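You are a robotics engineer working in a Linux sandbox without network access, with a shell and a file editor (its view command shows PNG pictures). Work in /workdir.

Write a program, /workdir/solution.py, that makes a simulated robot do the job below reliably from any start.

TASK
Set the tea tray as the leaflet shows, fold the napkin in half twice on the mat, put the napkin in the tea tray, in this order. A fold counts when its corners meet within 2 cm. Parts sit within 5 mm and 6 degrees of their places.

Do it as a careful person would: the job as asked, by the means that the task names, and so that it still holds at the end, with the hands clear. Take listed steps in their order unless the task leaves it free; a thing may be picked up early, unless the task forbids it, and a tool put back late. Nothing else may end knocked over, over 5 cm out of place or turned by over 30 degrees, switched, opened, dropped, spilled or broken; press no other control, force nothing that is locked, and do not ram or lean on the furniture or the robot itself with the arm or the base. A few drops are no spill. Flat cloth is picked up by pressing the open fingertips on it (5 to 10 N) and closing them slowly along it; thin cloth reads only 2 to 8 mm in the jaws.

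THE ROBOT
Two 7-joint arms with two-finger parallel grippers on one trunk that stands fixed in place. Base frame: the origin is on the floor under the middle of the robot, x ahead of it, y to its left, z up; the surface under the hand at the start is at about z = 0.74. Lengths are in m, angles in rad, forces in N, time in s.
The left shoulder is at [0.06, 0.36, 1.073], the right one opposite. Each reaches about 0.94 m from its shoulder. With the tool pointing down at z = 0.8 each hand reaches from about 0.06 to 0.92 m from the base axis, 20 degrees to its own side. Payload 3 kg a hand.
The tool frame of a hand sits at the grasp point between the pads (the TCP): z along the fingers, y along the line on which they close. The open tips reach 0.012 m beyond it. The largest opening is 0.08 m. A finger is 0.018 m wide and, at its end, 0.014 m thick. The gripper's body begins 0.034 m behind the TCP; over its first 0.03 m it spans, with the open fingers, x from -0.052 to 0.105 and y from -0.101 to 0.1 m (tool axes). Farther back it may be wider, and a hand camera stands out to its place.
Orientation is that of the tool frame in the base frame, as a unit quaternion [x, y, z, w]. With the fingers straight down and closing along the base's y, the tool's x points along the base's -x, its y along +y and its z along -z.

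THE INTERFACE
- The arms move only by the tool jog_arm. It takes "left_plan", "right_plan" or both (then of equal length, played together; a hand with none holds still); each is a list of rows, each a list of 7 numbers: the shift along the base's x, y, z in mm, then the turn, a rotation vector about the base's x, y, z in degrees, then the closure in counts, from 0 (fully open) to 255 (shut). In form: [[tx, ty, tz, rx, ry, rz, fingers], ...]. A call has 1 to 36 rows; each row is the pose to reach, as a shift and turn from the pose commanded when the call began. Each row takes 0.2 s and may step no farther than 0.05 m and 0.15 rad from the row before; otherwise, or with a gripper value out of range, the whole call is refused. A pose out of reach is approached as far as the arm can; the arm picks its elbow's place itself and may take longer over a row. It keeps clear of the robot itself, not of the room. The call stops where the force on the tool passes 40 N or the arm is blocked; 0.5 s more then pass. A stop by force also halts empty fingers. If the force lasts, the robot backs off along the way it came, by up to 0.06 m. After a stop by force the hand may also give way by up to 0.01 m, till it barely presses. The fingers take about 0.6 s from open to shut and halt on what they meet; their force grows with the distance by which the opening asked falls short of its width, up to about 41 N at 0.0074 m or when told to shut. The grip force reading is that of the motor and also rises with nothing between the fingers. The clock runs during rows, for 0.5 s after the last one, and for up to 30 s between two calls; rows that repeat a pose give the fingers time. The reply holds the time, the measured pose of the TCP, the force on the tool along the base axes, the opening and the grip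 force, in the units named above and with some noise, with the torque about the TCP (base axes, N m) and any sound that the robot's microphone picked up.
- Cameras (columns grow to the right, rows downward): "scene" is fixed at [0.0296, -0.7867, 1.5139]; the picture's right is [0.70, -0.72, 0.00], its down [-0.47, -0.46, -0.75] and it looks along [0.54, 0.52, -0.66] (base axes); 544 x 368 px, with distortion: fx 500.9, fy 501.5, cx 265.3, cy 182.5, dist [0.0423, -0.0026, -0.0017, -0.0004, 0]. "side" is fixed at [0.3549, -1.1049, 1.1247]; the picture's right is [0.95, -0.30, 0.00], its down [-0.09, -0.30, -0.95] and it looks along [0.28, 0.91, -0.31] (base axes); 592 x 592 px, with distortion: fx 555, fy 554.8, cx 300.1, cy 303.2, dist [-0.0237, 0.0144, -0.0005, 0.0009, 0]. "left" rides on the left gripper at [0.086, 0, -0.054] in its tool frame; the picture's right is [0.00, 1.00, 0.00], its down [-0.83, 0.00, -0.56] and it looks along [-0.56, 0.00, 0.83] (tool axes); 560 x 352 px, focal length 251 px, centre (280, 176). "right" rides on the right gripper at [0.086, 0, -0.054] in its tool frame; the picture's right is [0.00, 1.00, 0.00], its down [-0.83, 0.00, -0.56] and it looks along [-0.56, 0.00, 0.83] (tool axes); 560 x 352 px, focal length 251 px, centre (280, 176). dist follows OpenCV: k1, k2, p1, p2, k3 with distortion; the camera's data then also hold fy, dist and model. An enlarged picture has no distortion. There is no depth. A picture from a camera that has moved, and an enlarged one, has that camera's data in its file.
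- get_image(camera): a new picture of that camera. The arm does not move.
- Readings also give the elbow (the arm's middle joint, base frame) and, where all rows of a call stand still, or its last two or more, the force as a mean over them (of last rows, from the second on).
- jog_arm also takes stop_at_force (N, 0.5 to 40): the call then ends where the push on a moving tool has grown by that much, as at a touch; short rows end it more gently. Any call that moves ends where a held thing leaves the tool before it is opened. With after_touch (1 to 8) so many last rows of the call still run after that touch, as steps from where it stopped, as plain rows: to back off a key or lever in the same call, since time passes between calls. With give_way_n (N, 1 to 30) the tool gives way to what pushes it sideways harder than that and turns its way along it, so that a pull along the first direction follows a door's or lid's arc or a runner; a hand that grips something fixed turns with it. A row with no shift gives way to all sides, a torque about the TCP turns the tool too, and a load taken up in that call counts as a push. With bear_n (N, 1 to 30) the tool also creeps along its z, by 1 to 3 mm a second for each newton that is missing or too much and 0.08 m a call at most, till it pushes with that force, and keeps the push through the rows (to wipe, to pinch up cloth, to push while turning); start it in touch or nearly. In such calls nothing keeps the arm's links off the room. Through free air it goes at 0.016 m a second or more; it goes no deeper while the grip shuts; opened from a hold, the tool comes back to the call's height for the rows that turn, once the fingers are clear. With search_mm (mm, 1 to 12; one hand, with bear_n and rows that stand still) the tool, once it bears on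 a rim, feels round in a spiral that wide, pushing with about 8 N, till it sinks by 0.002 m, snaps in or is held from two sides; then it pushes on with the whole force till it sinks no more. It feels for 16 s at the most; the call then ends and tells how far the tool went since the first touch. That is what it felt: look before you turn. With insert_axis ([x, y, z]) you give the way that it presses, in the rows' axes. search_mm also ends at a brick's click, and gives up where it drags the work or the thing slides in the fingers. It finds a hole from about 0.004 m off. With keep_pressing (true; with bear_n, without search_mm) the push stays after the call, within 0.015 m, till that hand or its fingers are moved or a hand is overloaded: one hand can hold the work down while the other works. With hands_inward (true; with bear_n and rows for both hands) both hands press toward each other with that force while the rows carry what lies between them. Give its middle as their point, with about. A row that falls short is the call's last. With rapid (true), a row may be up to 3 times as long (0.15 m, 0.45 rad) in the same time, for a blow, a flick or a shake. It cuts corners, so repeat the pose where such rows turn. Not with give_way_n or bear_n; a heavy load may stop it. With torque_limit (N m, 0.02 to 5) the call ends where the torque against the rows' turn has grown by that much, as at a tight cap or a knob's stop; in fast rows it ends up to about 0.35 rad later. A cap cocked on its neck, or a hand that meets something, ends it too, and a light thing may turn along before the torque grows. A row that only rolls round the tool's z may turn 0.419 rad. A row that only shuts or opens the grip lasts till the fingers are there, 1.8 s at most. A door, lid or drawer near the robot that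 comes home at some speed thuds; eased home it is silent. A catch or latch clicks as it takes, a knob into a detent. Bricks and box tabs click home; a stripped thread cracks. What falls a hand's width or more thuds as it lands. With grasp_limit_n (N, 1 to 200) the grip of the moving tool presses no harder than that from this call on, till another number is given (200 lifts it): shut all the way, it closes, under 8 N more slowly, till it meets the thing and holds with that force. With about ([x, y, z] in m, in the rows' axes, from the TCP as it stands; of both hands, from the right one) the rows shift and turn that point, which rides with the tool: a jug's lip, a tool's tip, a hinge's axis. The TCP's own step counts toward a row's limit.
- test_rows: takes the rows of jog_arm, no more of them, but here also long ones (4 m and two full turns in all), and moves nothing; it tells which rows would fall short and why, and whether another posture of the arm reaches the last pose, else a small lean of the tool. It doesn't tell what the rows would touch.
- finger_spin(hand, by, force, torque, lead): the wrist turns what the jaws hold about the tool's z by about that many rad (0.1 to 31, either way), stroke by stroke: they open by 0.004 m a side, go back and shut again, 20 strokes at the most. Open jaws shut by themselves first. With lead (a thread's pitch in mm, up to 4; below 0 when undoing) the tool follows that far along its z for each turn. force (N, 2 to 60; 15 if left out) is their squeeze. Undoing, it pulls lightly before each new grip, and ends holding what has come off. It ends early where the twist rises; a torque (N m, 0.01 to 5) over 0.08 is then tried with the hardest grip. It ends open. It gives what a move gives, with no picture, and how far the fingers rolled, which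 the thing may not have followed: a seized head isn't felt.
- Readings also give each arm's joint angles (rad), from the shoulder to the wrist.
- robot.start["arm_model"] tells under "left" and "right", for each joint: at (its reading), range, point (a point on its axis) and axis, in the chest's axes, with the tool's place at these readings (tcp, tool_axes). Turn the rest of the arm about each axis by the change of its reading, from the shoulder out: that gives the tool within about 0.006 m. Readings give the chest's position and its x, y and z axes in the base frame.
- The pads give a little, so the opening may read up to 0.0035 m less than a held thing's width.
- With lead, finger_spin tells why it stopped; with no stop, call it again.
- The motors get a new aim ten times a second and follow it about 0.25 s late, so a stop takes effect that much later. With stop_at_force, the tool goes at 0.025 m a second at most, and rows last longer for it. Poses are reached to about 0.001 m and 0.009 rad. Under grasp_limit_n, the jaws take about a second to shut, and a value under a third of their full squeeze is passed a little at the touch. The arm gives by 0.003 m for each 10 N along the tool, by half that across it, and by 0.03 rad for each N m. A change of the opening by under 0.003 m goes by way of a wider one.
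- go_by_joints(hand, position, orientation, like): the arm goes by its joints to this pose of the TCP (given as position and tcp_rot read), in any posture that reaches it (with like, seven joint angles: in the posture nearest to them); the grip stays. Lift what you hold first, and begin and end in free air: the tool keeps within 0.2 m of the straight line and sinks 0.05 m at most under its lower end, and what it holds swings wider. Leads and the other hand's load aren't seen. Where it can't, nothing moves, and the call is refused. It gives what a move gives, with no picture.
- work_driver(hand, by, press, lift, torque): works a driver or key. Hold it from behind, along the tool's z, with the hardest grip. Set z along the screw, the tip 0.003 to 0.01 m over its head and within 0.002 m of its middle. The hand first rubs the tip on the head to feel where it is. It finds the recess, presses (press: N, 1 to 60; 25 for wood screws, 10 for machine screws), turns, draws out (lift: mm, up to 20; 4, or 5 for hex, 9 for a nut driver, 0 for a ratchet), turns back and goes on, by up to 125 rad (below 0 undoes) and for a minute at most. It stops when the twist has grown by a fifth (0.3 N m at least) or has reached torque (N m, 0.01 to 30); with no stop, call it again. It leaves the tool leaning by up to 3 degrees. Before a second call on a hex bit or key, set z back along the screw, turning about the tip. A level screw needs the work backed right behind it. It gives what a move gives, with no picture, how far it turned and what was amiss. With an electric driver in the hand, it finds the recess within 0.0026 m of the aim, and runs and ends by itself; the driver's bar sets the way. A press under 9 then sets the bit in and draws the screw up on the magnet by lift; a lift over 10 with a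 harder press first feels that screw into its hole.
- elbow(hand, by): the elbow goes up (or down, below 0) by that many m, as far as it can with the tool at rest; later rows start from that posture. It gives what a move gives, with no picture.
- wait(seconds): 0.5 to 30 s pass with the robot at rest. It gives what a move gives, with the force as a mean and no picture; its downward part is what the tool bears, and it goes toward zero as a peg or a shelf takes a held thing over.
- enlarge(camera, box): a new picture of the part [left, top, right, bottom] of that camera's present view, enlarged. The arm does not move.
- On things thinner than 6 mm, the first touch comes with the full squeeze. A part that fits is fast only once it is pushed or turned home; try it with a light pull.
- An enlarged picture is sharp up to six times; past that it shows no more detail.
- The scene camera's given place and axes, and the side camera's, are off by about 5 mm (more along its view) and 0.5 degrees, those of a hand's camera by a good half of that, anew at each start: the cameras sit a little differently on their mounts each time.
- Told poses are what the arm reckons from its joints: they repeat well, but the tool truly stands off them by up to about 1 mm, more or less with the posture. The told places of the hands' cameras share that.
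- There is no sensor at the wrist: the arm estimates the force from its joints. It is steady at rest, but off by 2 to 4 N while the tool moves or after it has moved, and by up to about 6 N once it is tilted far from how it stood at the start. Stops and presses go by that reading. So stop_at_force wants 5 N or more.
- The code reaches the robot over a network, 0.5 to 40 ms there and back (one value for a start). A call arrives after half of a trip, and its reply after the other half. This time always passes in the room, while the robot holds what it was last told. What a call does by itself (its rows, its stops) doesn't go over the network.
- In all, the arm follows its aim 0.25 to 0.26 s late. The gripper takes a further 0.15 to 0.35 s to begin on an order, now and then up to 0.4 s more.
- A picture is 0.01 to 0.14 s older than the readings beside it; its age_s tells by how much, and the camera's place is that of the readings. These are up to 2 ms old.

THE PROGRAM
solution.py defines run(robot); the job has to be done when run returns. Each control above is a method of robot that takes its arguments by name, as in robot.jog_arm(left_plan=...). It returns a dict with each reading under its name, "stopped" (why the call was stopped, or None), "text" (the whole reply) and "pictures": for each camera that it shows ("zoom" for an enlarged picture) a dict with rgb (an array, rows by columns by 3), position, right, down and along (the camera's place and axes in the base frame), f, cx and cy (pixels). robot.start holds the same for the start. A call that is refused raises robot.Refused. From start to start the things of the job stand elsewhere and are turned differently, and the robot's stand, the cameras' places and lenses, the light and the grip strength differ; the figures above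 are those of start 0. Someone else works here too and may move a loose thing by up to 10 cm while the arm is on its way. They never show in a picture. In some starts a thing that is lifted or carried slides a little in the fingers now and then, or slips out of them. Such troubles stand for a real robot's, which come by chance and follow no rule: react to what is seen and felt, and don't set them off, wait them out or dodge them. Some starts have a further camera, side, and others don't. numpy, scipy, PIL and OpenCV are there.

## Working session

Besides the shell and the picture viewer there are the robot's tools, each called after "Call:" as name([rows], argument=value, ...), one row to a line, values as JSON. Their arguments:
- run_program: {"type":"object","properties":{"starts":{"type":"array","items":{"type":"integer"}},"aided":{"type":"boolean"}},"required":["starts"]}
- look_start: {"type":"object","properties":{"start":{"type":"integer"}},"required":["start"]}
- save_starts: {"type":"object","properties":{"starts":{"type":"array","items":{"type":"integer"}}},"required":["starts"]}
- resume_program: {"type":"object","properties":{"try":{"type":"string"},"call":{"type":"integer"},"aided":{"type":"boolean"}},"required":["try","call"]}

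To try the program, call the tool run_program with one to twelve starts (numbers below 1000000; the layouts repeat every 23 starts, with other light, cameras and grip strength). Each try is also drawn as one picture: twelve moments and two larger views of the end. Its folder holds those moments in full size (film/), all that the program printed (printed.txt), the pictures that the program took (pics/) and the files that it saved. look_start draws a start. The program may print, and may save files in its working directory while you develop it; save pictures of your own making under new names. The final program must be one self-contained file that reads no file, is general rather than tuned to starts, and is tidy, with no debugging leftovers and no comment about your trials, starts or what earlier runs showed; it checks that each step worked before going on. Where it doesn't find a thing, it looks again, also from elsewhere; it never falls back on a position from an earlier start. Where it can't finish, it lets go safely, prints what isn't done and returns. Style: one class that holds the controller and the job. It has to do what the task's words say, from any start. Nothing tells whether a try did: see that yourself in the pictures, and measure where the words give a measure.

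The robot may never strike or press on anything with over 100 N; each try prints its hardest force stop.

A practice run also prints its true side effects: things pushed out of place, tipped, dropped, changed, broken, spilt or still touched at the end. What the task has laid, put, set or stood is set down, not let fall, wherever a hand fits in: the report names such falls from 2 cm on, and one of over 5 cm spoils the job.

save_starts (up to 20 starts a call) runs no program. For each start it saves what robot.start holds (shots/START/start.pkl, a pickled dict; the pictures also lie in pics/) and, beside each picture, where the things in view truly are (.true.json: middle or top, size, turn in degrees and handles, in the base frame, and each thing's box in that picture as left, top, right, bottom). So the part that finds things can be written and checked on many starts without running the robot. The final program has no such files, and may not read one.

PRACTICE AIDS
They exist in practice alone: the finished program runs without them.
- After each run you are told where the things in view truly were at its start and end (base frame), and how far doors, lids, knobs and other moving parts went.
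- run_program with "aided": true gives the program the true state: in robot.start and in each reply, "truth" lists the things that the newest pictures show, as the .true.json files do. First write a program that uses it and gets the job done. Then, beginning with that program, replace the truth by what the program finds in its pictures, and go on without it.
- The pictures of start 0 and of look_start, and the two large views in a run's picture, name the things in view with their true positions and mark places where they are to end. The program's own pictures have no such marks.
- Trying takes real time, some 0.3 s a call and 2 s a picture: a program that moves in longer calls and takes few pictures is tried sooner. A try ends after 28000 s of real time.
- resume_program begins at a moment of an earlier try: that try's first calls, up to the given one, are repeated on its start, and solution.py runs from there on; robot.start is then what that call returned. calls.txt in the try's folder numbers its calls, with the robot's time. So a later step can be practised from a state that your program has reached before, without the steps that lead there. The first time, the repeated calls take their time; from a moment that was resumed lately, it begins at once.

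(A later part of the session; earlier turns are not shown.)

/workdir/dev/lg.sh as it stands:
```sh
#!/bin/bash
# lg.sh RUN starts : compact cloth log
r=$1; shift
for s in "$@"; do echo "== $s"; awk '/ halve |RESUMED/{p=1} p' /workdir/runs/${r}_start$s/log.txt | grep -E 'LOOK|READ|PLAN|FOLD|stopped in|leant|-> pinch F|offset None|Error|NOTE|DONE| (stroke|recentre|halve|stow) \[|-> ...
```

```bash
cd /workdir; ls runs | grep ^080; dev/lg.sh 080 26 28 30 32 | cut -c1-200
```

```text
080_start23
080_start24
080_start25
080_start26
080_start28
080_start30
080_start32
080_start33
080_start36
080_start40
080_start42
080_start44
== 26
 halve
237 p46 .24 (.40 .98 .40 .40) d76,102,155 rope:-0.22
275 p48 .42 (.40 .40 .91 .40) d80,109,424 triangle:0.38
313 p51 .48 (.94 .40 .40 .55) d5,305,439 sheet:1.27
358 p54 .88 (.40 .91 .89 .77) d286,304,441 stroke
371 p55 .89 (.40 .92 .87 .78) d303,318,475 stroke
385 p56 1.00 (.79 .95 .96 .94) d329,335,475 corner:0.65
417 p58 .92 (.40 .94 .98 .89) d294,321,460 stroke
432 p59 .95 (.40 .96 .98 .71) d307,330,470 NOPLAN corner 1 stroke
446 p60 1.01 (.81 .96 .96 .91) d333,333,475 corner:0.53
473 p62 .92 (.40 .96 .98 .91) d290,320,455 stroke
484 p63 .95 (.56 .96 .98 .90) d321,326,474 NOPLAN corner 1 stroke
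498 p64 1.00 (.83 .96 .98 .90) d326,335,478 first:0.46
535 p67 .51 d4,4,337 READ [[0,0],[-1,-2],[0,-1]] w [-14,0] [0.98 .97] true [[[4,-3],[0,-3]],[[1,1],[3,-3]]] stroke
545 p68 .51 d7,7,337 READ [[0,3],[-7,2],[-1,-1]] w [-21,4] [0.98 .93] true [[[0,4],[-1,-3]],[[1,2],[0,-5]]] stroke
554 p69 .51 d9,10,337 READ [[-4,4],[-12,-1],[-1,-5]] w [-25,-1] [0.98 .85] true [[[-3,6],[0,-3]],[[0,3],[-3,-7]]] halve
557 p70 .51 (.94 .78 .79 .64) d9,10,337 NOPLAN sheet 2 rope:0.30
595 p72 .34 (.63 .59 .82 .40) d80,83,281 rope:0.57
638 p74 .31 (.40 .40 .40 .40) d44,66,245 rope:0.75 -> pinch False
704 p76 .33 (.40 .66 .40 .40) d37,56,243 rope:0.91
736 p78 .37 (.40 .40 .67 .40) d69,99,364 triangle:0.38
770 p81 .53 (.40 .40 .63 .95) d65,226,384 sheet:1.29
805 p84 .75 (.82 .82 .40 .86) d140,265,455 stroke
822 p85 .69 (.64 .83 .77 .40) d109,300,417 square:3.75
871 p88 .93 (.68 .83 .96 .78) d292,295,435 stroke
887 p89 .92 (.74 .85 .95 .94) d285,298,440 stroke if s.now['time']>CAP and control=='enlarge': raise RuntimeError('cap') RuntimeError('cap')

== 28
 halve
217 p32 .26 (.40 .40 .40 .40) d68,83,149 rope:1.45
259 p34 .35 (.40 .84 .40 .40) d47,48,215 rope:0.09 -> pinch False
336 p36 .36 (.58 .97 .40 .40) d47,103,236 rope:-0.31
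371 p38 .44 (.58 .89 .59 .40) d50,122,432 triangle:0.04
420 p41 .46 (.40 .40 .40 .88) d78,229,420 sheet:0.96
467 p44 .85 (.67 .40 .84 .91) d271,287,416 stroke
482 p45 .94 (.64 .67 .94 .87) d286,299,436 corner:-0.11
503 p47 .90 (.86 .76 .95 .69) d282,304,440 stroke
517 p48 .95 (.87 .77 .95 .69) d302,304,468 NOPLAN corner 1 stroke
534 p50 1.01 (.87 .89 .92 .95) d327,328,468 first:1.03
573 p53 .52 d9,23,343 READ [[0,2],[-9,0],[-16,-1]] w [6,-45] [0.98 .98] true [[[4,7],[1,-2]],[[2,2],[-5,25]]] halve
578 p54 .52 (.90 .40 .63 .96) d9,23,343 NOPLAN sheet 1 rope:-0.33
612 p56 .33 (.40 .69 .59 .40) d35,40,247 rope:0.86
650 p58 .47 (.82 .89 .58 .40) d58,187,458 sheet:0.95
688 p61 .67 (.66 .40 .94 .40) d113,297,378 square:2.49
732 p64 .74 (.40 .40 .95 .96) d186,271,427 stroke -> stroke False stroke
749 p65 .72 (.40 .69 .86 .71) d229,289,427 stroke -> stroke False stroke
768 p67 .86 (.40 .87 .89 .96) d280,285,450 stroke -> stroke False stroke -> stroke False stroke -> stroke False recentre stroke -> stroke False stroke -> stroke False NOPLAN square 4 sheet:1.94 . the 
818 p70 .33 (.40 .40 .40 .40) d54,71,332 rope:1.52
862 p72 .28 (.40 .40 .40 .76) d42,96,214 rope:0.64
895 p74 .37 (.40 .86 .71 .40) d86,129,358 sheet:1.12 . (right hand): the force on the tool passed its limit at 40 N (the readings are from after the stop) if s.now['time']>CAP and control=='enlarge': 

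== 30
 halve
214 p31 .24 (.40 .40 .40 .40) d48,85,146 rope:1.45
248 p33 .36 (.40 .40 .40 .40) d91,121,329 rope:-0.12
292 p35 .49 (.40 .97 .40 .40) d88,152,445 triangle:0.04
326 p38 .46 (.40 .40 .92 .65) d92,225,432 sheet:0.80
367 p41 .84 (.40 .40 .77 .40) d239,256,374 stroke
380 p42 .92 (.56 .90 .81 .72) d264,279,417 stroke
396 p43 .99 (.86 .91 .91 .68) d286,294,435 corner:-0.14
419 p45 .91 (.82 .93 .95 .63) d273,279,425 stroke
432 p46 .98 (.81 .95 .96 .67) d282,299,446 corner:-0.16
456 p48 .91 (.84 .86 .96 .40) d263,269,408 stroke
469 p49 .98 (.80 .87 .97 .68) d282,294,448 corner:-0.17
500 p51 .91 (.76 .97 .95 .40) d265,271,412 stroke
514 p52 .98 (.78 .97 .96 .61) d281,287,433 corner:-0.12
541 p54 .91 (.84 .97 .95 .40) d243,282,408 stroke
555 p55 .96 (.81 .96 .97 .66) d263,281,427 stroke
568 p56 .98 (.88 .94 .91 .65) d291,309,464 stroke
582 p57 .98 (.91 .92 .93 .64) d297,303,446 stroke -> stroke False stroke -> stroke False stroke -> stroke False recentre stroke -> stroke False stroke
602 p60 .94 (.89 .89 .63 .95) d277,318,476 stroke -> stroke False stroke
618 p62 .99 (.95 .94 .76 .82) d309,329,460 NOPLAN square 4 sheet:0.80
664 p65 .90 (.40 .66 .96 .74) d284,291,431 stroke
677 p66 .93 (.40 .92 .85 .74) d310,310,466 stroke
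693 p67 1.02 (.40 .93 .94 .96) d325,326,472 corner:-0.05
717 p69 .95 (.66 .88 .96 .95) d292,307,450 stroke
732 p70 .98 (.89 .96 .91 .95) d321,324,472 first:1.06
769 p73 .53 d12,71,336 READ [[-11,0],[-9,-4],[-14,-4]] w [38,-30] [0.99 .98] true [[[-9,-3]],[[3,2],[-8,-2]]] halve
772 p74 .53 (.98 .83 .77 .96) d12,71,336 sheet:0.72 . (left hand): the force on the tool passed its limit at 40 N (the readings are from after the stop)
813 p77 .55 (.94 .78 .76 .96) d55,120,305 sheet:0.18 -> pinch False
874 p80 .55 (.94 .93 .68 .97) d63,115,291 sheet:-0.20 if s.now['time']>CAP and control=='enlarge': raise RuntimeError('cap') RuntimeError('cap')

== 32
 halve
186 p30 .30 (.40 .52 .96 .40) d100,117,258 rope:-0.29
221 p32 .40 (.40 .40 .40 .69) d50,180,442 sheet:1.19 . (right hand): the force on the tool passed its limit at 40 N (the readings are from after the stop)
272 p35 .63 (.40 .57 .61 .52) d150,274,381 sheet:2.76
313 p38 .66 (.40 .97 .40 .64) d182,274,396 square:1.49 . (right hand): the force on the tool passed its limit at 40 N (the readings are from after the stop)
372 p41 .87 (.91 .79 .40 .88) d266,275,440 stroke
385 p42 .90 (.88 .95 .40 .86) d262,287,433 stroke
397 p43 .91 (.87 .95 .40 .89) d273,288,438 stroke
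410 p44 .90 (.81 .90 .83 .71) d305,305,465 corner:0.01
433 p46 .92 (.90 .91 .92 .64) d289,303,466 stroke
443 p47 .97 (.89 .90 .92 .94) d315,323,468 first:0.25
481 p50 .54 d18,69,345 READ [[-10,-1],[-9,-9],[-17,-9]] w [23,-54] [0.98 .98] true [[[-7,-5]],[[1,4],[-14,-7]]] halve
483 p51 .54 (.62 .40 .79 .94) d18,69,345 rope:-0.31
517 p53 .31 (.40 .40 .76 .40) d39,145,409 sheet:0.96
550 p56 .83 (.40 .40 .89 .93) d262,289,451 stroke
563 p57 .83 (.55 .40 .91 .95) d256,303,423 stroke
576 p58 .91 (.93 .40 .94 .84) d270,321,473 stroke
589 p59 1.03 (.96 .94 .90 .86) d330,332,471 first:0.31
627 p62 .52 d3,18,339 READ [[0,2],[-1,1],[0,-1]] w [0,-2] [0.98 .98] true [[[2,-1],[5,-2]],[[19,-3],[2,4]]] stroke
637 p63 .51 d4,18,338 READ [[0,2],[-2,0],[0,-2]] w [3,1] [0.98 .98] true [[[1,-1],[3,3]],[[16,-9],[3,4]]] stroke
646 p64 .51 d9,22,338 READ [[-1,6],[-10,4],[0,-2]] w [3,6] [0.97 .98] true [[[1,-2],[1,7]],[[14,-14],[2,4]]] second:5.59 -> pinch False
729 p67 .45 d9,34,302 READ none halve
731 p68 .45 (.73 .64 .78 .78) d9,34,302 sheet:2.28
767 p71 .51 (.91 .91 .85 .94) d12,42,338 sheet:-0.06
803 p74 .38 (.62 .40 .40 .86) d125,164,310 rope:0.10
836 p76 .38 (.68 .76 .72 .40) d45,138,426 sheet:1.15 . (left hand): the force on the tool passed its limit at 40 N (the readings are from after the stop) . (left hand): the force on the tool passed it
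871 p79 .57 (.40 .40 .40 .40) d69,175,287 sheet:3.26 if s.now['time']>CAP and control=='enlarge': raise RuntimeError('cap') RuntimeError('cap')
```

```bash
cd /workdir; cat src/1_head.py; cat src/7_fold.py
```

```text
"""Sets the tea tray, folds the napkin in half twice on the mat and lays it in the tray.

A pose is [x, y, z, yaw, lean x, lean y, opening] in metres, degrees and millimetres. The yaw points
away from the hand's camera, the fingers close across it, and the lean is the way they point.
Colours are log ratios (red/green, blue/green, brightness) measured against the table's wood.
"""
import contextlib
import itertools

import cv2
import numpy as np
from scipy import ndimage, optimize, signal
from scipy.spatial.transform import Rotation

HANDS = ("left", "right")
SIDE = {"left": 1, "right": -1}
OTHER = {"left": "right", "right": "left"}
UP = np.array([0.0, 0.0, 1.0])
FELL_SHORT = "the arm fell short"

SHOULDER = {hand: np.array([0.06, 0.36 * SIDE[hand], 1.073]) for hand in HANDS}
UPPER_ARM, FOREARM, TOOL_LENGTH, WRIST_OFFSET = 0.3266, 0.3928, 0.207, 0.088
CAMERA_PLACE = np.array([0.086, 0.0, -0.054])
CAMERA_AXES = np.array([[0, 1, 0], [-0.826, 0, -0.563], [-0.563, 0, 0.826]]).T
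# Balls (x, y, z, radius) in tool axes that stand for one shut finger and for the rest of the hand.
FINGER_BALLS = np.array([[0, 0.007, 0.003, 0.010], [0, 0.014, -0.010, 0.012],
                         [0, 0.024, -0.022, 0.015], [0, 0.038, -0.038, 0.018]])
HAND_BALLS = np.array([[0, y, -0.066, 0.032] for y in (-0.07, -0.035, 0, 0.035, 0.07)]
                      + [[-0.03, 0, -0.056, 0.022], [0.082, 0, -0.059, 0.025], [0.05, 0, -0.075, 0.03],
                         [0, 0, -0.13, 0.06], [0, 0, -0.19, 0.055], [0, 0, -0.245, 0.05]])
FINGERS = 2 * len(FINGER_BALLS)

TABLE_Z, MAT_Z, TRAY_FLOOR_Z, POCKET_RIM_Z, TRAY_RIM_Z = 0.740, 0.743, 0.746, 0.760, 0.762
LEAFLET_TOP_Z, LEAFLET_DEPTH, LEAFLET_SLOPE = 1.005, 0.195, np.radians(29)
MAT_HALF, TRAY_HALF = np.array([0.185, 0.25]), np.array([0.15, 0.14])
COMPARTMENT, COMPARTMENT_HALF = np.array([-0.038, 0.0]), np.array([0.105, 0.133])
NAPKIN, PLAID, CLOTH_Z, CELL = 0.33, 0.033, 0.745, 0.0015
MAT_COLOUR, PAPER_COLOUR = np.array([-0.28, 0.38]), np.array([-0.12, 0.22])
# The parts in the leaflet's order: radius, height and the pocket's place in the tray.
PARTS = {"tea caddy": (0.0275, 0.073, (0.107, 0.0986)),
         "sugar tin": (0.0255, 0.055, (0.107, 0.0335)),
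         "milk powder tin": (0.0235, 0.051, (0.107, -0.0304)),
         "enamel cup": (0.0295, 0.062, (0.107, -0.0968))}
PART_COLOURS = dict(zip(PARTS, np.array([[-0.9, -0.1], [0.08, -1.4], [-0.12, 0.22], [1.1, 0.05]])))

# The ways to lift the napkin and lay it down, each in a frame whose x is the way that it is drawn.
# holds: y and yaw of the hands; way: their x and height; covers: the cloth's x range and half width;
# then: the next way, with its grips (x, y, yaw); depths: how far inside the edge the fingertips bear;
# sweep: the fingers close across the edge, toward the inner one; thin, thick: bounds of a sound grip's width.
PINCH_Z, TILTS = 0.758, (0, 11, 22, -12, -24, -32)
LAY = dict(opening=44, sweep=False, tilts=(TILTS, TILTS), flips=(0, 180), exact=True, press=False, leave=0.0, speed=0.08,
           thin=(0.0008, 0.0008), thick=0.0045, widen=-0.001, depths=None)
ROUGH = dict(LAY, opening=46, exact=False, speed=0.15, thick=0.02, widen=1.0)
LAYS = {
    "rope": dict(ROUGH, holds=((0, 180),), way=((-0.43, 1.19), (-0.34, 1.08), (-0.04, 0.79), (0, 0.77)),
                 covers=(-0.43, 0.03, 0.07), then=("triangle", (0, 0, 180), (-0.39, 0, 0))),
    "triangle": dict(ROUGH, holds=((0.185, -90), (-0.185, 90)), way=((-0.27, 1.01), (-0.2, 0.94), (0, 0.77)),
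                     covers=(-0.22, 0.01, 0.21), then=("sheet", (-0.19, 0, 0), (0, 0.185, -90))),
    "sheet": dict(ROUGH, holds=((0.125, -135), (-0.125, 135)), way=((-0.345, 1.08), (-0.29, 1.03), (-0.24, 0.99), (0, 0.77)),
                  press=True, covers=(-0.29, 0.03, 0.165), then=("first", (-0.13, 0.143, -90), (-0.13, -0.143, 90))),
    "square": dict(ROUGH, holds=((0.138, -90), (-0.138, 90)), way=((-0.35, 1.08), (-0.3, 1.03), (-0.25, 0.99), (0, 0.77)),
                   press=True, opening=40, widen=0.006, covers=(-0.3, 0.025, 0.165), speed=0.12,
                   then=("first", (-0.14, 0.143, -90), (-0.14, -0.143, 90))),
    "corner": dict(ROUGH, holds=((0, 0),), way=((-0.012, 0.79), (0, 0.762)), covers=None, opening=54, press=True, speed=0.04),
    "first": dict(LAY, holds=((0.142, -90), (-0.142, 90)), way=((-0.215, 0.95), (-0.19, 0.915), (-0.115, 0.86), (0, 0.765)),
                  covers=(-0.16, 0.01, 0.165), then=("second", (0, 0, 180), (-0.153, 0, 0))),
    "second": dict(LAY, holds=((0.079, -90), (-0.079, 90)), way=((-0.22, 0.93), (-0.17, 0.89), (-0.045, 0.785), (0, 0.77)),
                   covers=(-0.16, 0.01, 0.085), then=("carry", (-0.015, 0, 90)), leave=0.012, speed=0.07, flips=(0,),
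                   tilts=((12, 4, -4, -12, 20), (16, 21, 11, 8)), depths=(0.008, 0.0045), thin=(0.0008, 0.0022), thick=0.006),
    "carry": dict(LAY, holds=((0, 90),), way=((-0.2, 1.02), (-0.2, 0.925), (-0.14, 0.875), (-0.04, 0.79), (0, 0.77)),
                  covers=(-0.145, 0.025, 0.085), then=None, opening=44, sweep=True, leave=0.022, speed=0.07,
                  depths=(0.029,), thin=(0.0024,), thick=0.005),
}


def vec(*values):
    return np.array(values, float)


def length(v):
    return np.linalg.norm(v, axis=-1)


def normed(v):
    return v / np.maximum(length(v), 1e-9)[..., None]


def unit(degrees):
    return np.stack([np.cos(np.radians(degrees)), np.sin(np.radians(degrees))], -1)


def heading(v):
    return np.degrees(np.arctan2(v[..., 1], v[..., 0]))


def wrap(value, centre=0.0, period=360.0):
    return (value - centre + period / 2) % period - period / 2 + centre


def axes(degrees):
    """Rows: the direction at that angle and the one a quarter turn to its left."""
    return np.array([unit(degrees), unit(degrees + 90)])


def at_height(xy, z):
    xy = np.asarray(xy, float)
    return np.concatenate([xy[..., :2], np.broadcast_to(z, xy.shape[:-1])[..., None]], -1)


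def pose(xy, z, yaw=0.0, lean=(0.0, 0.0), opening=80.0):
    """One pose, or an array of them where the arguments are arrays."""
    xy, lean = np.asarray(xy, float), np.asarray(lean, float)
    return np.stack(np.broadcast_arrays(xy[..., 0], xy[..., 1], z, yaw, lean[..., 0], lean[..., 1], opening), -1)


def shifted(poses, xy=(0.0, 0.0), z=0.0, opening=None):
    if opening is None:
        return poses + pose(xy, z, opening=0.0)
    return poses * (np.arange(7) < 6) + pose(xy, z, opening=opening)


def placed(frames, local):
    """Places (x, y, yaw) that are given in the frames (x, y, yaw), in the base frame."""
    frames, local = np.asarray(frames, float), np.asarray(local, float)
    xy = frames[..., :2] + local[..., :1] * unit(frames[..., 2]) + local[..., 1:2] * unit(frames[..., 2] + 90)
    return at_height(xy, frames[..., 2] + local[..., 2])


def pick_along(values, index):
    """From the last axis but one of the values, the entries that the index names."""
    return np.take_along_axis(values, index[..., None, None], -2)[..., 0, :]


def grid(*ranges):
    """Every combination of the given values, as one flat array for each of them."""
    return [g.ravel() for g in np.meshgrid(*ranges, indexing="ij")]


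class TeaTrayJob:
    """The controller of both arms and their cameras, and the job that they do."""

    def __init__(self, robot):
        self.robot = robot
        self.now = dict(robot.start)
        self.aim = {hand: pose((0, 0), 0) for hand in HANDS}
        self.load = {hand: None for hand in HANDS}
        self.mount = {hand: np.zeros(6) for hand in HANDS}
        self.wood = {}
        self.table = self.mat = self.mat_half = self.leaflet = self.tray = self.wall = self.tray_hand = None
        self.parts, self.best_sites = {}, {}
        self.napkin = np.zeros((0, 2))
        for hand in HANDS:
            self.aim[hand] = self.measured(hand)


    # ---------------------------------------------------------------- handling the napkin

    def lay(self, name, cloth, choices):
        """Pinches the napkin by the best of the choices, lifts it and lays it down.

        Returns None if no choice is in reach; else the plan, in which "done" tells whether it was carried out.
        """
        plan = self.plan_lay(name, choices)
        if not plan:
            return None
        lay, ways = LAYS[name], plan["ways"]
        above = {hand: self.within_reach(hand, shifted(way[0], z=0.095)) for hand, way in ways.items()}
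        if not self.travel({**above, **plan["idle"]}, low=0.86):
            return None
        grips = {hand: self.aim_grip(lay, hold, hand, way[0], plan["grips"][hold, 2], cloth)
                 for hold, (hand, way) in enumerate(ways.items())}
        if None in grips.values():
            return plan
        if self.pinch(grips):
            rows = self.rows(self.aim, {hand: way[1:] for hand, way in ways.items()}, lay["speed"])
            if lay["exact"] and len(ways) == 2:
                planned, actual = (length(a[:2] - b[:2]) for a, b in ([way[0] for way in ways.values()], self.aim.values()))
                rows = self.narrowed(rows, np.minimum(np.arange(len(rows["left"])) / 8, 1) * (planned - actual) / 2)
            plan["done"] = self.draw(rows)
        if plan["done"] and lay["covers"]:
            self.napkin = self.footprint(name, plan["site"])
        self.let_go(list(ways), plan["done"] * lay["leave"] * unit(plan["site"][2]), lay["press"])
        return plan

    def aim_grip(self, lay, hold, hand, down, yaw, cloth):
        """Corrects a planned pinch by a close look; returns how it is to be made, or None if the napkin has been moved."""
        near = self.flatten(self.picture(hand), down[:2], 0.2)
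        offset = self.offset(cloth, near, down[:2], lay["exact"])
        if offset is None:
            return None
        down, inward = shifted(down, offset), yaw + 90 * lay["sweep"]
        if lay["depths"]:
            tilt = np.radians(down[4:6] @ unit(inward))
            bearing = 0.012 * np.sin(tilt) - 0.009 * np.clip(tilt / 0.12, -1, 1)
            down[:2] = self.border(near, down[:2] + 0.02 * unit(inward), inward + 180) + (lay["depths"][hold] - bearing) * unit(inward)
        sweep = lay["sweep"] * lay["opening"] / 2000 * unit(inward)
        down = shifted(down, -sweep)
        pads = placed(down[[0, 1, 3]], [(0, side * (0.005 + lay["opening"] / 2000), 0) for side in (-1, 1)])
        bare = not lay["exact"] and not (self.read(near, pads[None, :, :2])[..., 0] > 0.5).any()
        return dict(down=down, sweep=sweep, bare=bare, thin=lay["thin"][hold], thick=lay["thick"])

    @staticmethod
    def narrowed(rows, by):
        """The rows of both hands, each hand brought that much nearer to the other."""
        inward = normed(rows["right"][:, :2] - rows["left"][:, :2]) * np.reshape(by, (-1, 1))
        return {hand: shifted(own, SIDE[hand] * inward) for hand, own in rows.items()}

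    def draw(self, rows):
        """Carries the cloth along the rows; tells whether it got to the end.

        It goes on after a slide, and with the hands nearer together if the cloth is taut; after a bump or a loss it goes back.
        """
        reached = 0
        for _ in range(6):
            stopped = self.play({hand: own[reached:] for hand, own in rows.items()})
            holding = min(map(self.width, rows)) > 0.0006
            if not stopped:
                return holding
            reached += np.argmin(sum(length(own[reached:, :3] - self.aim[hand][:3]) for hand, own in rows.items()))
            across = normed(self.aim["right"][:3] - self.aim["left"][:3])
            taut = len(rows) == 2 and min(SIDE[hand] * across @ self.now[hand + "_force"] for hand in rows) > 4
            if taut:
                rows = self.narrowed(rows, 0.018)
            self.move({hand: [own[reached]] for hand, own in rows.items()}, 0.1)
            if not holding or not (taut or "left the tool" in stopped):
                break
        self.play({hand: own[reached::-1] for hand, own in rows.items()})
        return False

    def offset(self, cloth, near, at, exact):
        """How far from `at` a close view shows that spot of the napkin; None if the napkin has been moved."""
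        steps = np.arange(-0.045, 0.046, 0.003)
        offsets = np.stack(grid(steps, steps), -1)
        shows, red = np.nan_to_num(self.read(cloth, at + offsets[None])[0]).T
        score, place = self.fit_patch(near, vec(*at, 0), offsets, red, shows, ((0.006, 2), (0.0012, 0.5)))
        if score > 0.55:
            return place[:2] - at
        there = np.nanmean(self.read(near, at + 0.3 * offsets[None])[..., 0]) > 0.3
        return np.zeros(2) if there and not exact else None

    def skimming(self, poses, gap):
        """The poses at the height where the fingertips pass that far above the mat."""
        along, across = (np.radians(abs((poses[..., 4:6] * unit(poses[..., 3] + turn)).sum(-1))) for turn in (0, 90))
        tips = 0.012 * np.cos(np.hypot(along, across)) + 0.009 * np.sin(along) + (0.014 + poses[..., 6] / 2000) * np.sin(across)
        return shifted(poses, z=MAT_Z + tips + gap - poses[..., 2])

    def pinch(self, grips):
        """Presses the open fingers on the cloth, closes them along it and lifts a little; tells whether all grips are sound.

        Hands whose pads stand astride a narrow end, on the bare mat, close just above it.
        """
        shares = np.r_[0, np.linspace(0, 1, 8), 1, 1, 1]
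        for attempt in range(3):
            downs = {hand: shifted(grip["down"], opening=grip["down"][6] + 4 * attempt) for hand, grip in grips.items()}
            self.move({hand: [self.skimming(down, gap) for gap in (0.05, 0.012)[min(attempt, 1):]] for hand, down in downs.items()}, 0.1)
            for hand, down in downs.items():
                self.touch(hand, self.skimming(down, 0.0015 - 0.0004 * attempt if grips[hand]["bare"] else -0.003)[2], 5)
            rows = {hand: shifted(self.aim[hand], shares[:, None] * grips[hand]["sweep"], opening=(1 - shares) * down[6])
                    for hand, down in downs.items()}
            pressing = {hand: own for hand, own in rows.items() if not grips[hand]["bare"]}
            if pressing and not self.play(pressing, bear_n=7, insert_axis=[0, 0, -1], grasp_limit_n=200):
                rows = {hand: own for hand, own in rows.items() if hand not in pressing}
            for hand, own in rows.items():
                own[:, 2] = max(self.aim[hand][2], self.skimming(own[0], 0.0007)[2])
                own[:, 6] = np.minimum(own[:, 6], 1000 * self.width(hand))
            if rows:
                self.play(rows, grasp_limit_n=200)
            self.move({hand: [shifted(self.aim[hand], z=0.012)] for hand in grips}, 0.03)
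            grips = {hand: grip for hand, grip in grips.items() if not grip["thin"] < self.width(hand) < grip["thick"]}
            if not grips:
                return True
            self.move({hand: [self.skimming(self.aim[hand], 0.002)] for hand in grips}, 0.05)
            self.play({hand: shifted(self.aim[hand], opening=shares * downs[hand][6]) for hand in grips})
        return False

    def let_go(self, hands, shift, press):
        """Opens the hands, if asked to with the tips on the cloth so that they spread its pleat, and takes them up."""
        shares = np.r_[np.linspace(0, 1, 6), 1]
        rows = {hand: shifted(self.aim[hand], shares[:, None] * shift, opening=46 * shares) for hand in hands}
        if press:
            rows = {hand: self.skimming(own, 0.0009) for hand, own in rows.items()}
            self.move({hand: [own[0]] for hand, own in rows.items()}, 0.03)
        if self.play(rows):
            self.set_fingers(dict.fromkeys(hands, 46))
        self.rise(hands, 0.09)

    def stroke(self, lines):
        """Slides shut fingertips over the cloth along one line of points or two at once; tells whether they reach."""
        yaw, tilt = grid(np.arange(0, 360, 15), (0, 11, 22, 32, -12, -24, -34, -44))
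        options = []
        for hands in itertools.permutations(HANDS, len(lines)):
            ways, costs = {hand: self.rest(hand) for hand in HANDS}, np.zeros((1, 1))
            for hand, (start, *more) in zip(hands, lines):
                yaws = self.handy(hand, start, yaw)
                poses = pose(np.array([start, start, *more])[:, None], PINCH_Z, yaws, tilt[:, None] * unit(yaws), 0)
                poses[0, :, 2] += 0.06
                arm = start - SHOULDER[hand][:2]
                jam = 0.33 * (normed(np.diff([start, *more], axis=0)) @ arm).max() / (arm @ arm)
                own = (self.crowding(self.slack({hand: poses}).min(0)) + 0.0002 * tilt ** 2 + 1.5 * max(jam - 0.5, 0)
                       + 0.0005 * abs(yaws - self.rest(hand)[3]) - 0.2 * SIDE[hand] * start[1])
                best = np.expand_dims(np.argsort(own)[:20], HANDS.index(OTHER[hand]))
                ways[hand], costs = poses[:, best], costs + own[best]
            costs = costs + self.crowding(self.slack(ways, apart=0.04 * (len(lines) == 1)).min(0))
            ways = dict(zip(HANDS, np.broadcast_arrays(*ways.values())))
            best = np.unravel_index(costs.argmin(), costs.shape)
            options.append((costs[best], {hand: ways[hand][(slice(None), *best)] for hand in hands}))
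        cost, ways = min(options, key=lambda option: option[0])
        if cost > 1.2 or not self.travel({hand: ways[hand][0] if hand in ways else self.rest(hand) for hand in HANDS}):
            return False
        self.move({hand: [self.skimming(way[1], 0.009)] for hand, way in ways.items()}, 0.1)
        for hand, way in ways.items():
            self.touch(hand, self.skimming(way[1], -0.005)[2], 5)
        self.move({hand: shifted(self.aim[hand], (way[2:] - way[1])[:, :2]) for hand, way in ways.items()}, 0.04,
                  bear_n=5, insert_axis=[0, 0, -1])
        self.rise(list(ways), 0.06)
        return True
```

```bash
cd /workdir; dev/lg.sh 080 33 36 40 42 | cut -c1-200
```

```text
== 33
 halve
195 p31 .29 (.40 .85 .40 .99) d72,118,256 NOPLAN sheet 2 rope:0.09
268 p33 .50 (.70 .51 .40 .87) d60,118,373 rope:0.01
327 p35 .40 (.40 .40 .71 .40) d9,114,327 triangle:0.01
364 p38 .49 (.68 .94 .65 .40) d34,240,404 sheet:0.42
405 p41 .48 (.59 .73 .40 .40) d41,247,406 stroke
417 p42 .60 (.40 .93 .65 .40) d115,224,391 sheet:0.71 -> pinch False
478 p45 .60 (.76 .40 .55 .40) d112,222,405 stroke
492 p46 .60 (.93 .87 .64 .68) d104,220,402 sheet:0.96 . (left hand): the force on the tool passed its limit at 40 N (the readings are from after the stop)
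528 p49 .68 (.61 .79 .40 .93) d182,224,338 square:1.06
575 p52 .75 (.91 .96 .40 .40) d208,258,400 stroke
589 p53 .74 (.84 .98 .60 .40) d188,272,380 stroke
604 p54 .76 (.65 .96 .40 .40) d226,289,453 stroke
627 p56 .89 (.77 .94 .40 .40) d225,294,420 stroke
645 p57 .84 (.63 .95 .40 .40) d224,286,406 square:0.86
700 p60 .94 (.88 .82 .63 .94) d292,295,434 stroke
713 p61 .96 (.90 .82 .66 .95) d300,311,454 corner:-0.09
737 p63 .91 (.90 .90 .80 .98) d282,297,432 stroke
749 p64 .94 (.91 .88 .77 .97) d301,306,452 corner:-0.09
771 p66 .91 (.90 .90 .74 .96) d289,292,430 stroke
783 p67 .93 (.90 .90 .86 .96) d300,308,453 first:0.25
820 p70 .56 d46,85,371 READ [[-23,0],[-21,0],[-22,0]] w [8,-78] [0.98 .94] true [[[-20,-4]],[[-30,47],[-17,3]]] halve
822 p71 .56 (.90 .40 .94 .98) d46,85,371 sheet:-0.02 -> pinch False
889 p74 .53 (.86 .92 .87 .40) d39,64,356 sheet:0.29 if s.now['time']>CAP and control=='enlarge': raise RuntimeError('cap') RuntimeError('cap')

== 36
 halve
215 p32 .30 (.40 .40 .40 .95) d106,109,184 rope:-0.38
249 p34 .37 (.89 .64 .40 .76) d132,145,418 NOPLAN sheet 3 triangle:1.05
286 p37 .55 (.91 .91 .90 .40) d122,211,444 sheet:2.53 . (right hand): the force on the tool passed its limit at 40 N (the readings are from after the stop)
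336 p40 .73 (.63 .40 .81 .40) d170,257,371 stroke -> stroke False stroke -> stroke False stroke -> stroke False recentre stroke -> stroke False stroke -> stroke False NOPLAN square 4 sheet:3.80
375 p43 .71 (.40 .40 .73 .77) d159,191,330 stroke -> stroke False stroke -> stroke False stroke -> stroke False recentre stroke -> stroke False stroke -> stroke False NOPLAN square 4 sheet:4.50 . the 
410 p46 .70 (.40 .40 .40 .88) d171,179,344 NOPLAN square 4 sheet:5.55
450 p49 .73 (.73 .40 .40 .92) d187,197,345 stroke -> stroke False stroke -> stroke False stroke -> stroke False recentre stroke
470 p51 .74 (.89 .40 .40 .82) d174,238,370 stroke -> stroke False stroke -> stroke False stroke -> stroke False recentre stroke -> stroke False stroke
485 p52 .77 (.86 .40 .64 .93) d170,222,352 NOPLAN square 4 sheet:4.24
549 p55 .66 (.97 .40 .40 .85) d176,285,413 square:2.08
603 p58 .88 (.69 .53 .79 .40) d298,298,447 stroke
620 p59 .97 (.94 .89 .77 .68) d311,321,459 corner:0.04
649 p61 .90 (.91 .91 .84 .77) d287,289,439 stroke
663 p62 .98 (.90 .92 .74 .91) d316,324,470 corner:-0.14
690 p64 .93 (.93 .89 .57 .90) d301,305,452 stroke
704 p65 .98 (.94 .89 .83 .92) d324,324,467 NOPLAN first 8 recentre stroke
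719 p66 1.02 (.82 .91 .90 .91) d324,332,472 NOPLAN first 8 recentre stroke -> stroke False stroke
737 p67 1.02 (.98 .88 .90 .96) d326,331,472 NOPLAN first 8 recentre stroke -> stroke False stroke -> stroke False stroke -> stroke False recentre NOPLAN square 4 sheet:2.67 . (right hand): the force o
784 p70 .74 (.93 .40 .40 .95) d244,247,394 stroke -> stroke False stroke
801 p71 .80 (.87 .84 .40 .96) d259,283,445 stroke -> stroke False stroke -> stroke False stroke -> stroke False recentre stroke -> stroke False stroke -> stroke False NOPLAN square 4 sheet:4.43
851 p74 .80 (.84 .40 .40 .94) d270,297,443 stroke
871 p75 .92 (.93 .92 .40 .93) d287,318,455 stroke
887 p76 .92 (.92 .96 .70 .95) d289,324,473 corner:-0.04 if s.now['time']>CAP and control=='enlarge': raise RuntimeError('cap') RuntimeError('cap')

== 40
 halve
214 p40 .28 (.40 .40 .94 .57) d64,98,166 rope:-0.35
266 p42 .44 (.40 .87 .73 .40) d79,106,419 sheet:1.68
309 p45 .52 (.40 .40 .53 .96) d36,202,290 rope:-0.35
339 p47 .45 (.68 .40 .40 .40) d20,199,454 triangle:0.39
377 p50 .45 (.40 .40 .94 .40) d9,303,444 sheet:0.89 . (right hand): the force on the tool passed its limit at 40 N (the readings are from after the stop)
419 p53 .77 (.53 .40 .80 .96) d221,260,437 stroke -> stroke False stroke -> stroke False stroke -> stroke False recentre stroke -> stroke False stroke
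434 p54 .79 (.40 .40 .77 .95) d222,268,442 stroke -> stroke False stroke
448 p56 .89 (.93 .95 .58 .40) d252,273,444 stroke -> stroke False stroke -> stroke False stroke -> stroke False recentre stroke -> stroke False stroke -> stroke False NOPLAN square 4 NOPLAN sheet 4 NO
482 p58 .43 (.52 .40 .40 .40) d85,163,445 triangle:0.29
516 p61 .48 (.40 .40 .98 .57) d67,271,440 sheet:0.80
554 p64 .84 (.40 .40 .81 .96) d250,293,436 stroke
571 p65 .88 (.64 .70 .91 .96) d288,313,446 stroke
588 p66 .95 (.71 .84 .90 .96) d299,326,467 corner:0.05
609 p68 .91 (.49 .81 .91 .97) d243,308,442 stroke
622 p69 .93 (.66 .83 .94 .97) d277,329,449 corner:-0.04
652 p71 .92 (.56 .86 .96 .98) d272,309,440 stroke -> stroke False
654 p72 .92 (.57 .86 .96 .96) d272,309,440 stroke
666 p73 .98 (.86 .77 .93 .98) d291,329,467 corner:0.26
691 p75 .95 (.92 .65 .90 .98) d276,325,457 stroke -> stroke False
693 p76 .95 (.92 .64 .89 .97) d276,325,457 corner:0.21
723 p78 .95 (.88 .40 .91 .98) d278,313,455 stroke -> stroke False
724 p79 .95 (.89 .40 .92 .97) d278,313,455 stroke -> stroke False stroke -> stroke False stroke -> stroke False recentre stroke
742 p80 1.01 (.93 .57 .92 .96) d323,324,474 stroke
757 p81 1.00 (.88 .77 .97 .96) d319,323,464 stroke
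772 p82 1.00 (.96 .82 .94 .95) d325,328,474 first:1.88
810 p85 .51 d3,4,335 READ [[0,-1],[1,-3],[2,-3]] w [-1,-2] [0.99 .99] true [[[2,-3],[2,-7]],[[2,4],[4,2]]] stroke
821 p86 .51 d9,9,332 READ [[0,-2],[-7,-8],[-4,-6]] w [1,-7] [0.97 .98] true [[[5,-7],[-2,-1]],[[1,5],[-3,-3]]] stroke
833 p87 .51 d6,10,332 READ [[0,-2],[-3,-3],[-5,-1]] w [2,-7] [0.97 .98] true [[[6,-7],[-2,-2]],[[2,6],[-4,4]]] stroke
845 p88 .51 d10,11,331 READ [[-2,2],[-10,-3],[-8,-5]] w [2,-11] [0.96 .99] true [[[6,-8],[-2,0]],[[2,2],[-7,-3]]] second:0.63
888 p91 .26 d14,15,29 z[18,1,1,9] READ [[-5,25],[-5,5],[-1,-21]] w [-14,19] [0.94 .94] T[[[0,5],[16,-17],[4,-24],[-3,-10]]] halve
891 p92 .26 (.58 .62 .67 .40) d14,15,29 z[18,1,1,9] rope:0.63 if s.now['time']>CAP and control=='enlarge': raise RuntimeError('cap') RuntimeError('cap')

== 42
 halve
192 p31 .29 (.95 .40 .40 .40) d78,104,229 sheet:1.26
232 p34 .82 (.89 .79 .40 .64) d163,254,382 stroke -> stroke False stroke -> stroke False stroke -> stroke False recentre stroke -> stroke False stroke
246 p35 .84 (.92 .82 .40 .40) d165,259,394 stroke -> stroke False stroke -> stroke False stroke
261 p36 .82 (.91 .88 .40 .75) d172,255,377 NOPLAN square 4 sheet:1.92 . (left hand): the force on the tool passed its limit at 40 N (the readings are from after the stop)
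315 p39 .77 (.65 .40 .40 .95) d227,246,415 stroke -> stroke False stroke -> stroke False stroke -> stroke False recentre stroke -> stroke False stroke
329 p40 .88 (.92 .75 .60 .94) d251,258,434 stroke
348 p42 1.01 (.92 .79 .68 .92) d307,323,463 corner:-0.21
371 p44 .92 (.92 .83 .55 .94) d282,294,445 stroke
384 p45 1.01 (.93 .82 .97 .79) d318,329,476 corner:0.01
409 p47 .95 (.94 .66 .97 .90) d301,307,453 stroke -> stroke False
410 p48 .96 (.95 .76 .98 .91) d301,307,453 corner:-0.03
440 p50 .91 (.93 .81 .97 .92) d305,308,441 stroke
453 p51 .96 (.94 .75 .97 .88) d316,317,471 corner:-0.02
484 p53 .92 (.69 .97 .93 .93) d304,307,461 stroke
494 p54 .93 (.94 .69 .97 .92) d314,315,473 stroke
510 p55 1.02 (.96 .95 .90 .76) d329,333,474 stroke
524 p56 1.03 (.91 .83 .97 .96) d332,334,477 first:1.37
560 p59 .52 d4,7,340 READ [[0,0],[1,-2],[0,-2]] w [4,4] [0.99 .99] true [[[0,0],[7,-2]],[[3,3],[2,-1]]] stroke
571 p60 .52 d7,12,338 READ [[0,3],[-9,-5],[-2,-8]] w [5,5] [0.99 .99] true [[[0,-1],[4,5]],[[3,2],[-1,-9]]] second:0.54
646 p63 .29 d9,36,67 z[3,2,1,2] READ none halve
648 p64 .29 (.64 .97 .99 .40) d9,36,67 z[3,2,1,2] sheet:-0.09
694 p67 .36 (.40 .40 .79 .40) d40,154,310 rope:0.21
726 p69 .49 (.99 .57 .40 .40) d42,145,444 triangle:0.36
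777 p72 .46 (.40 .40 .97 .40) d2,296,426 sheet:0.77
821 p75 .79 (.82 .63 .90 .70) d251,292,407 stroke
835 p76 .84 (.80 .40 .95 .58) d268,293,421 stroke
852 p77 .94 (.90 .40 .95 .65) d275,311,447 corner:-0.07
883 p79 .95 (.75 .40 .96 .65) d275,294,440 stroke if s.now['time']>CAP and control=='enlarge': raise RuntimeError('cap') RuntimeError('cap')
```

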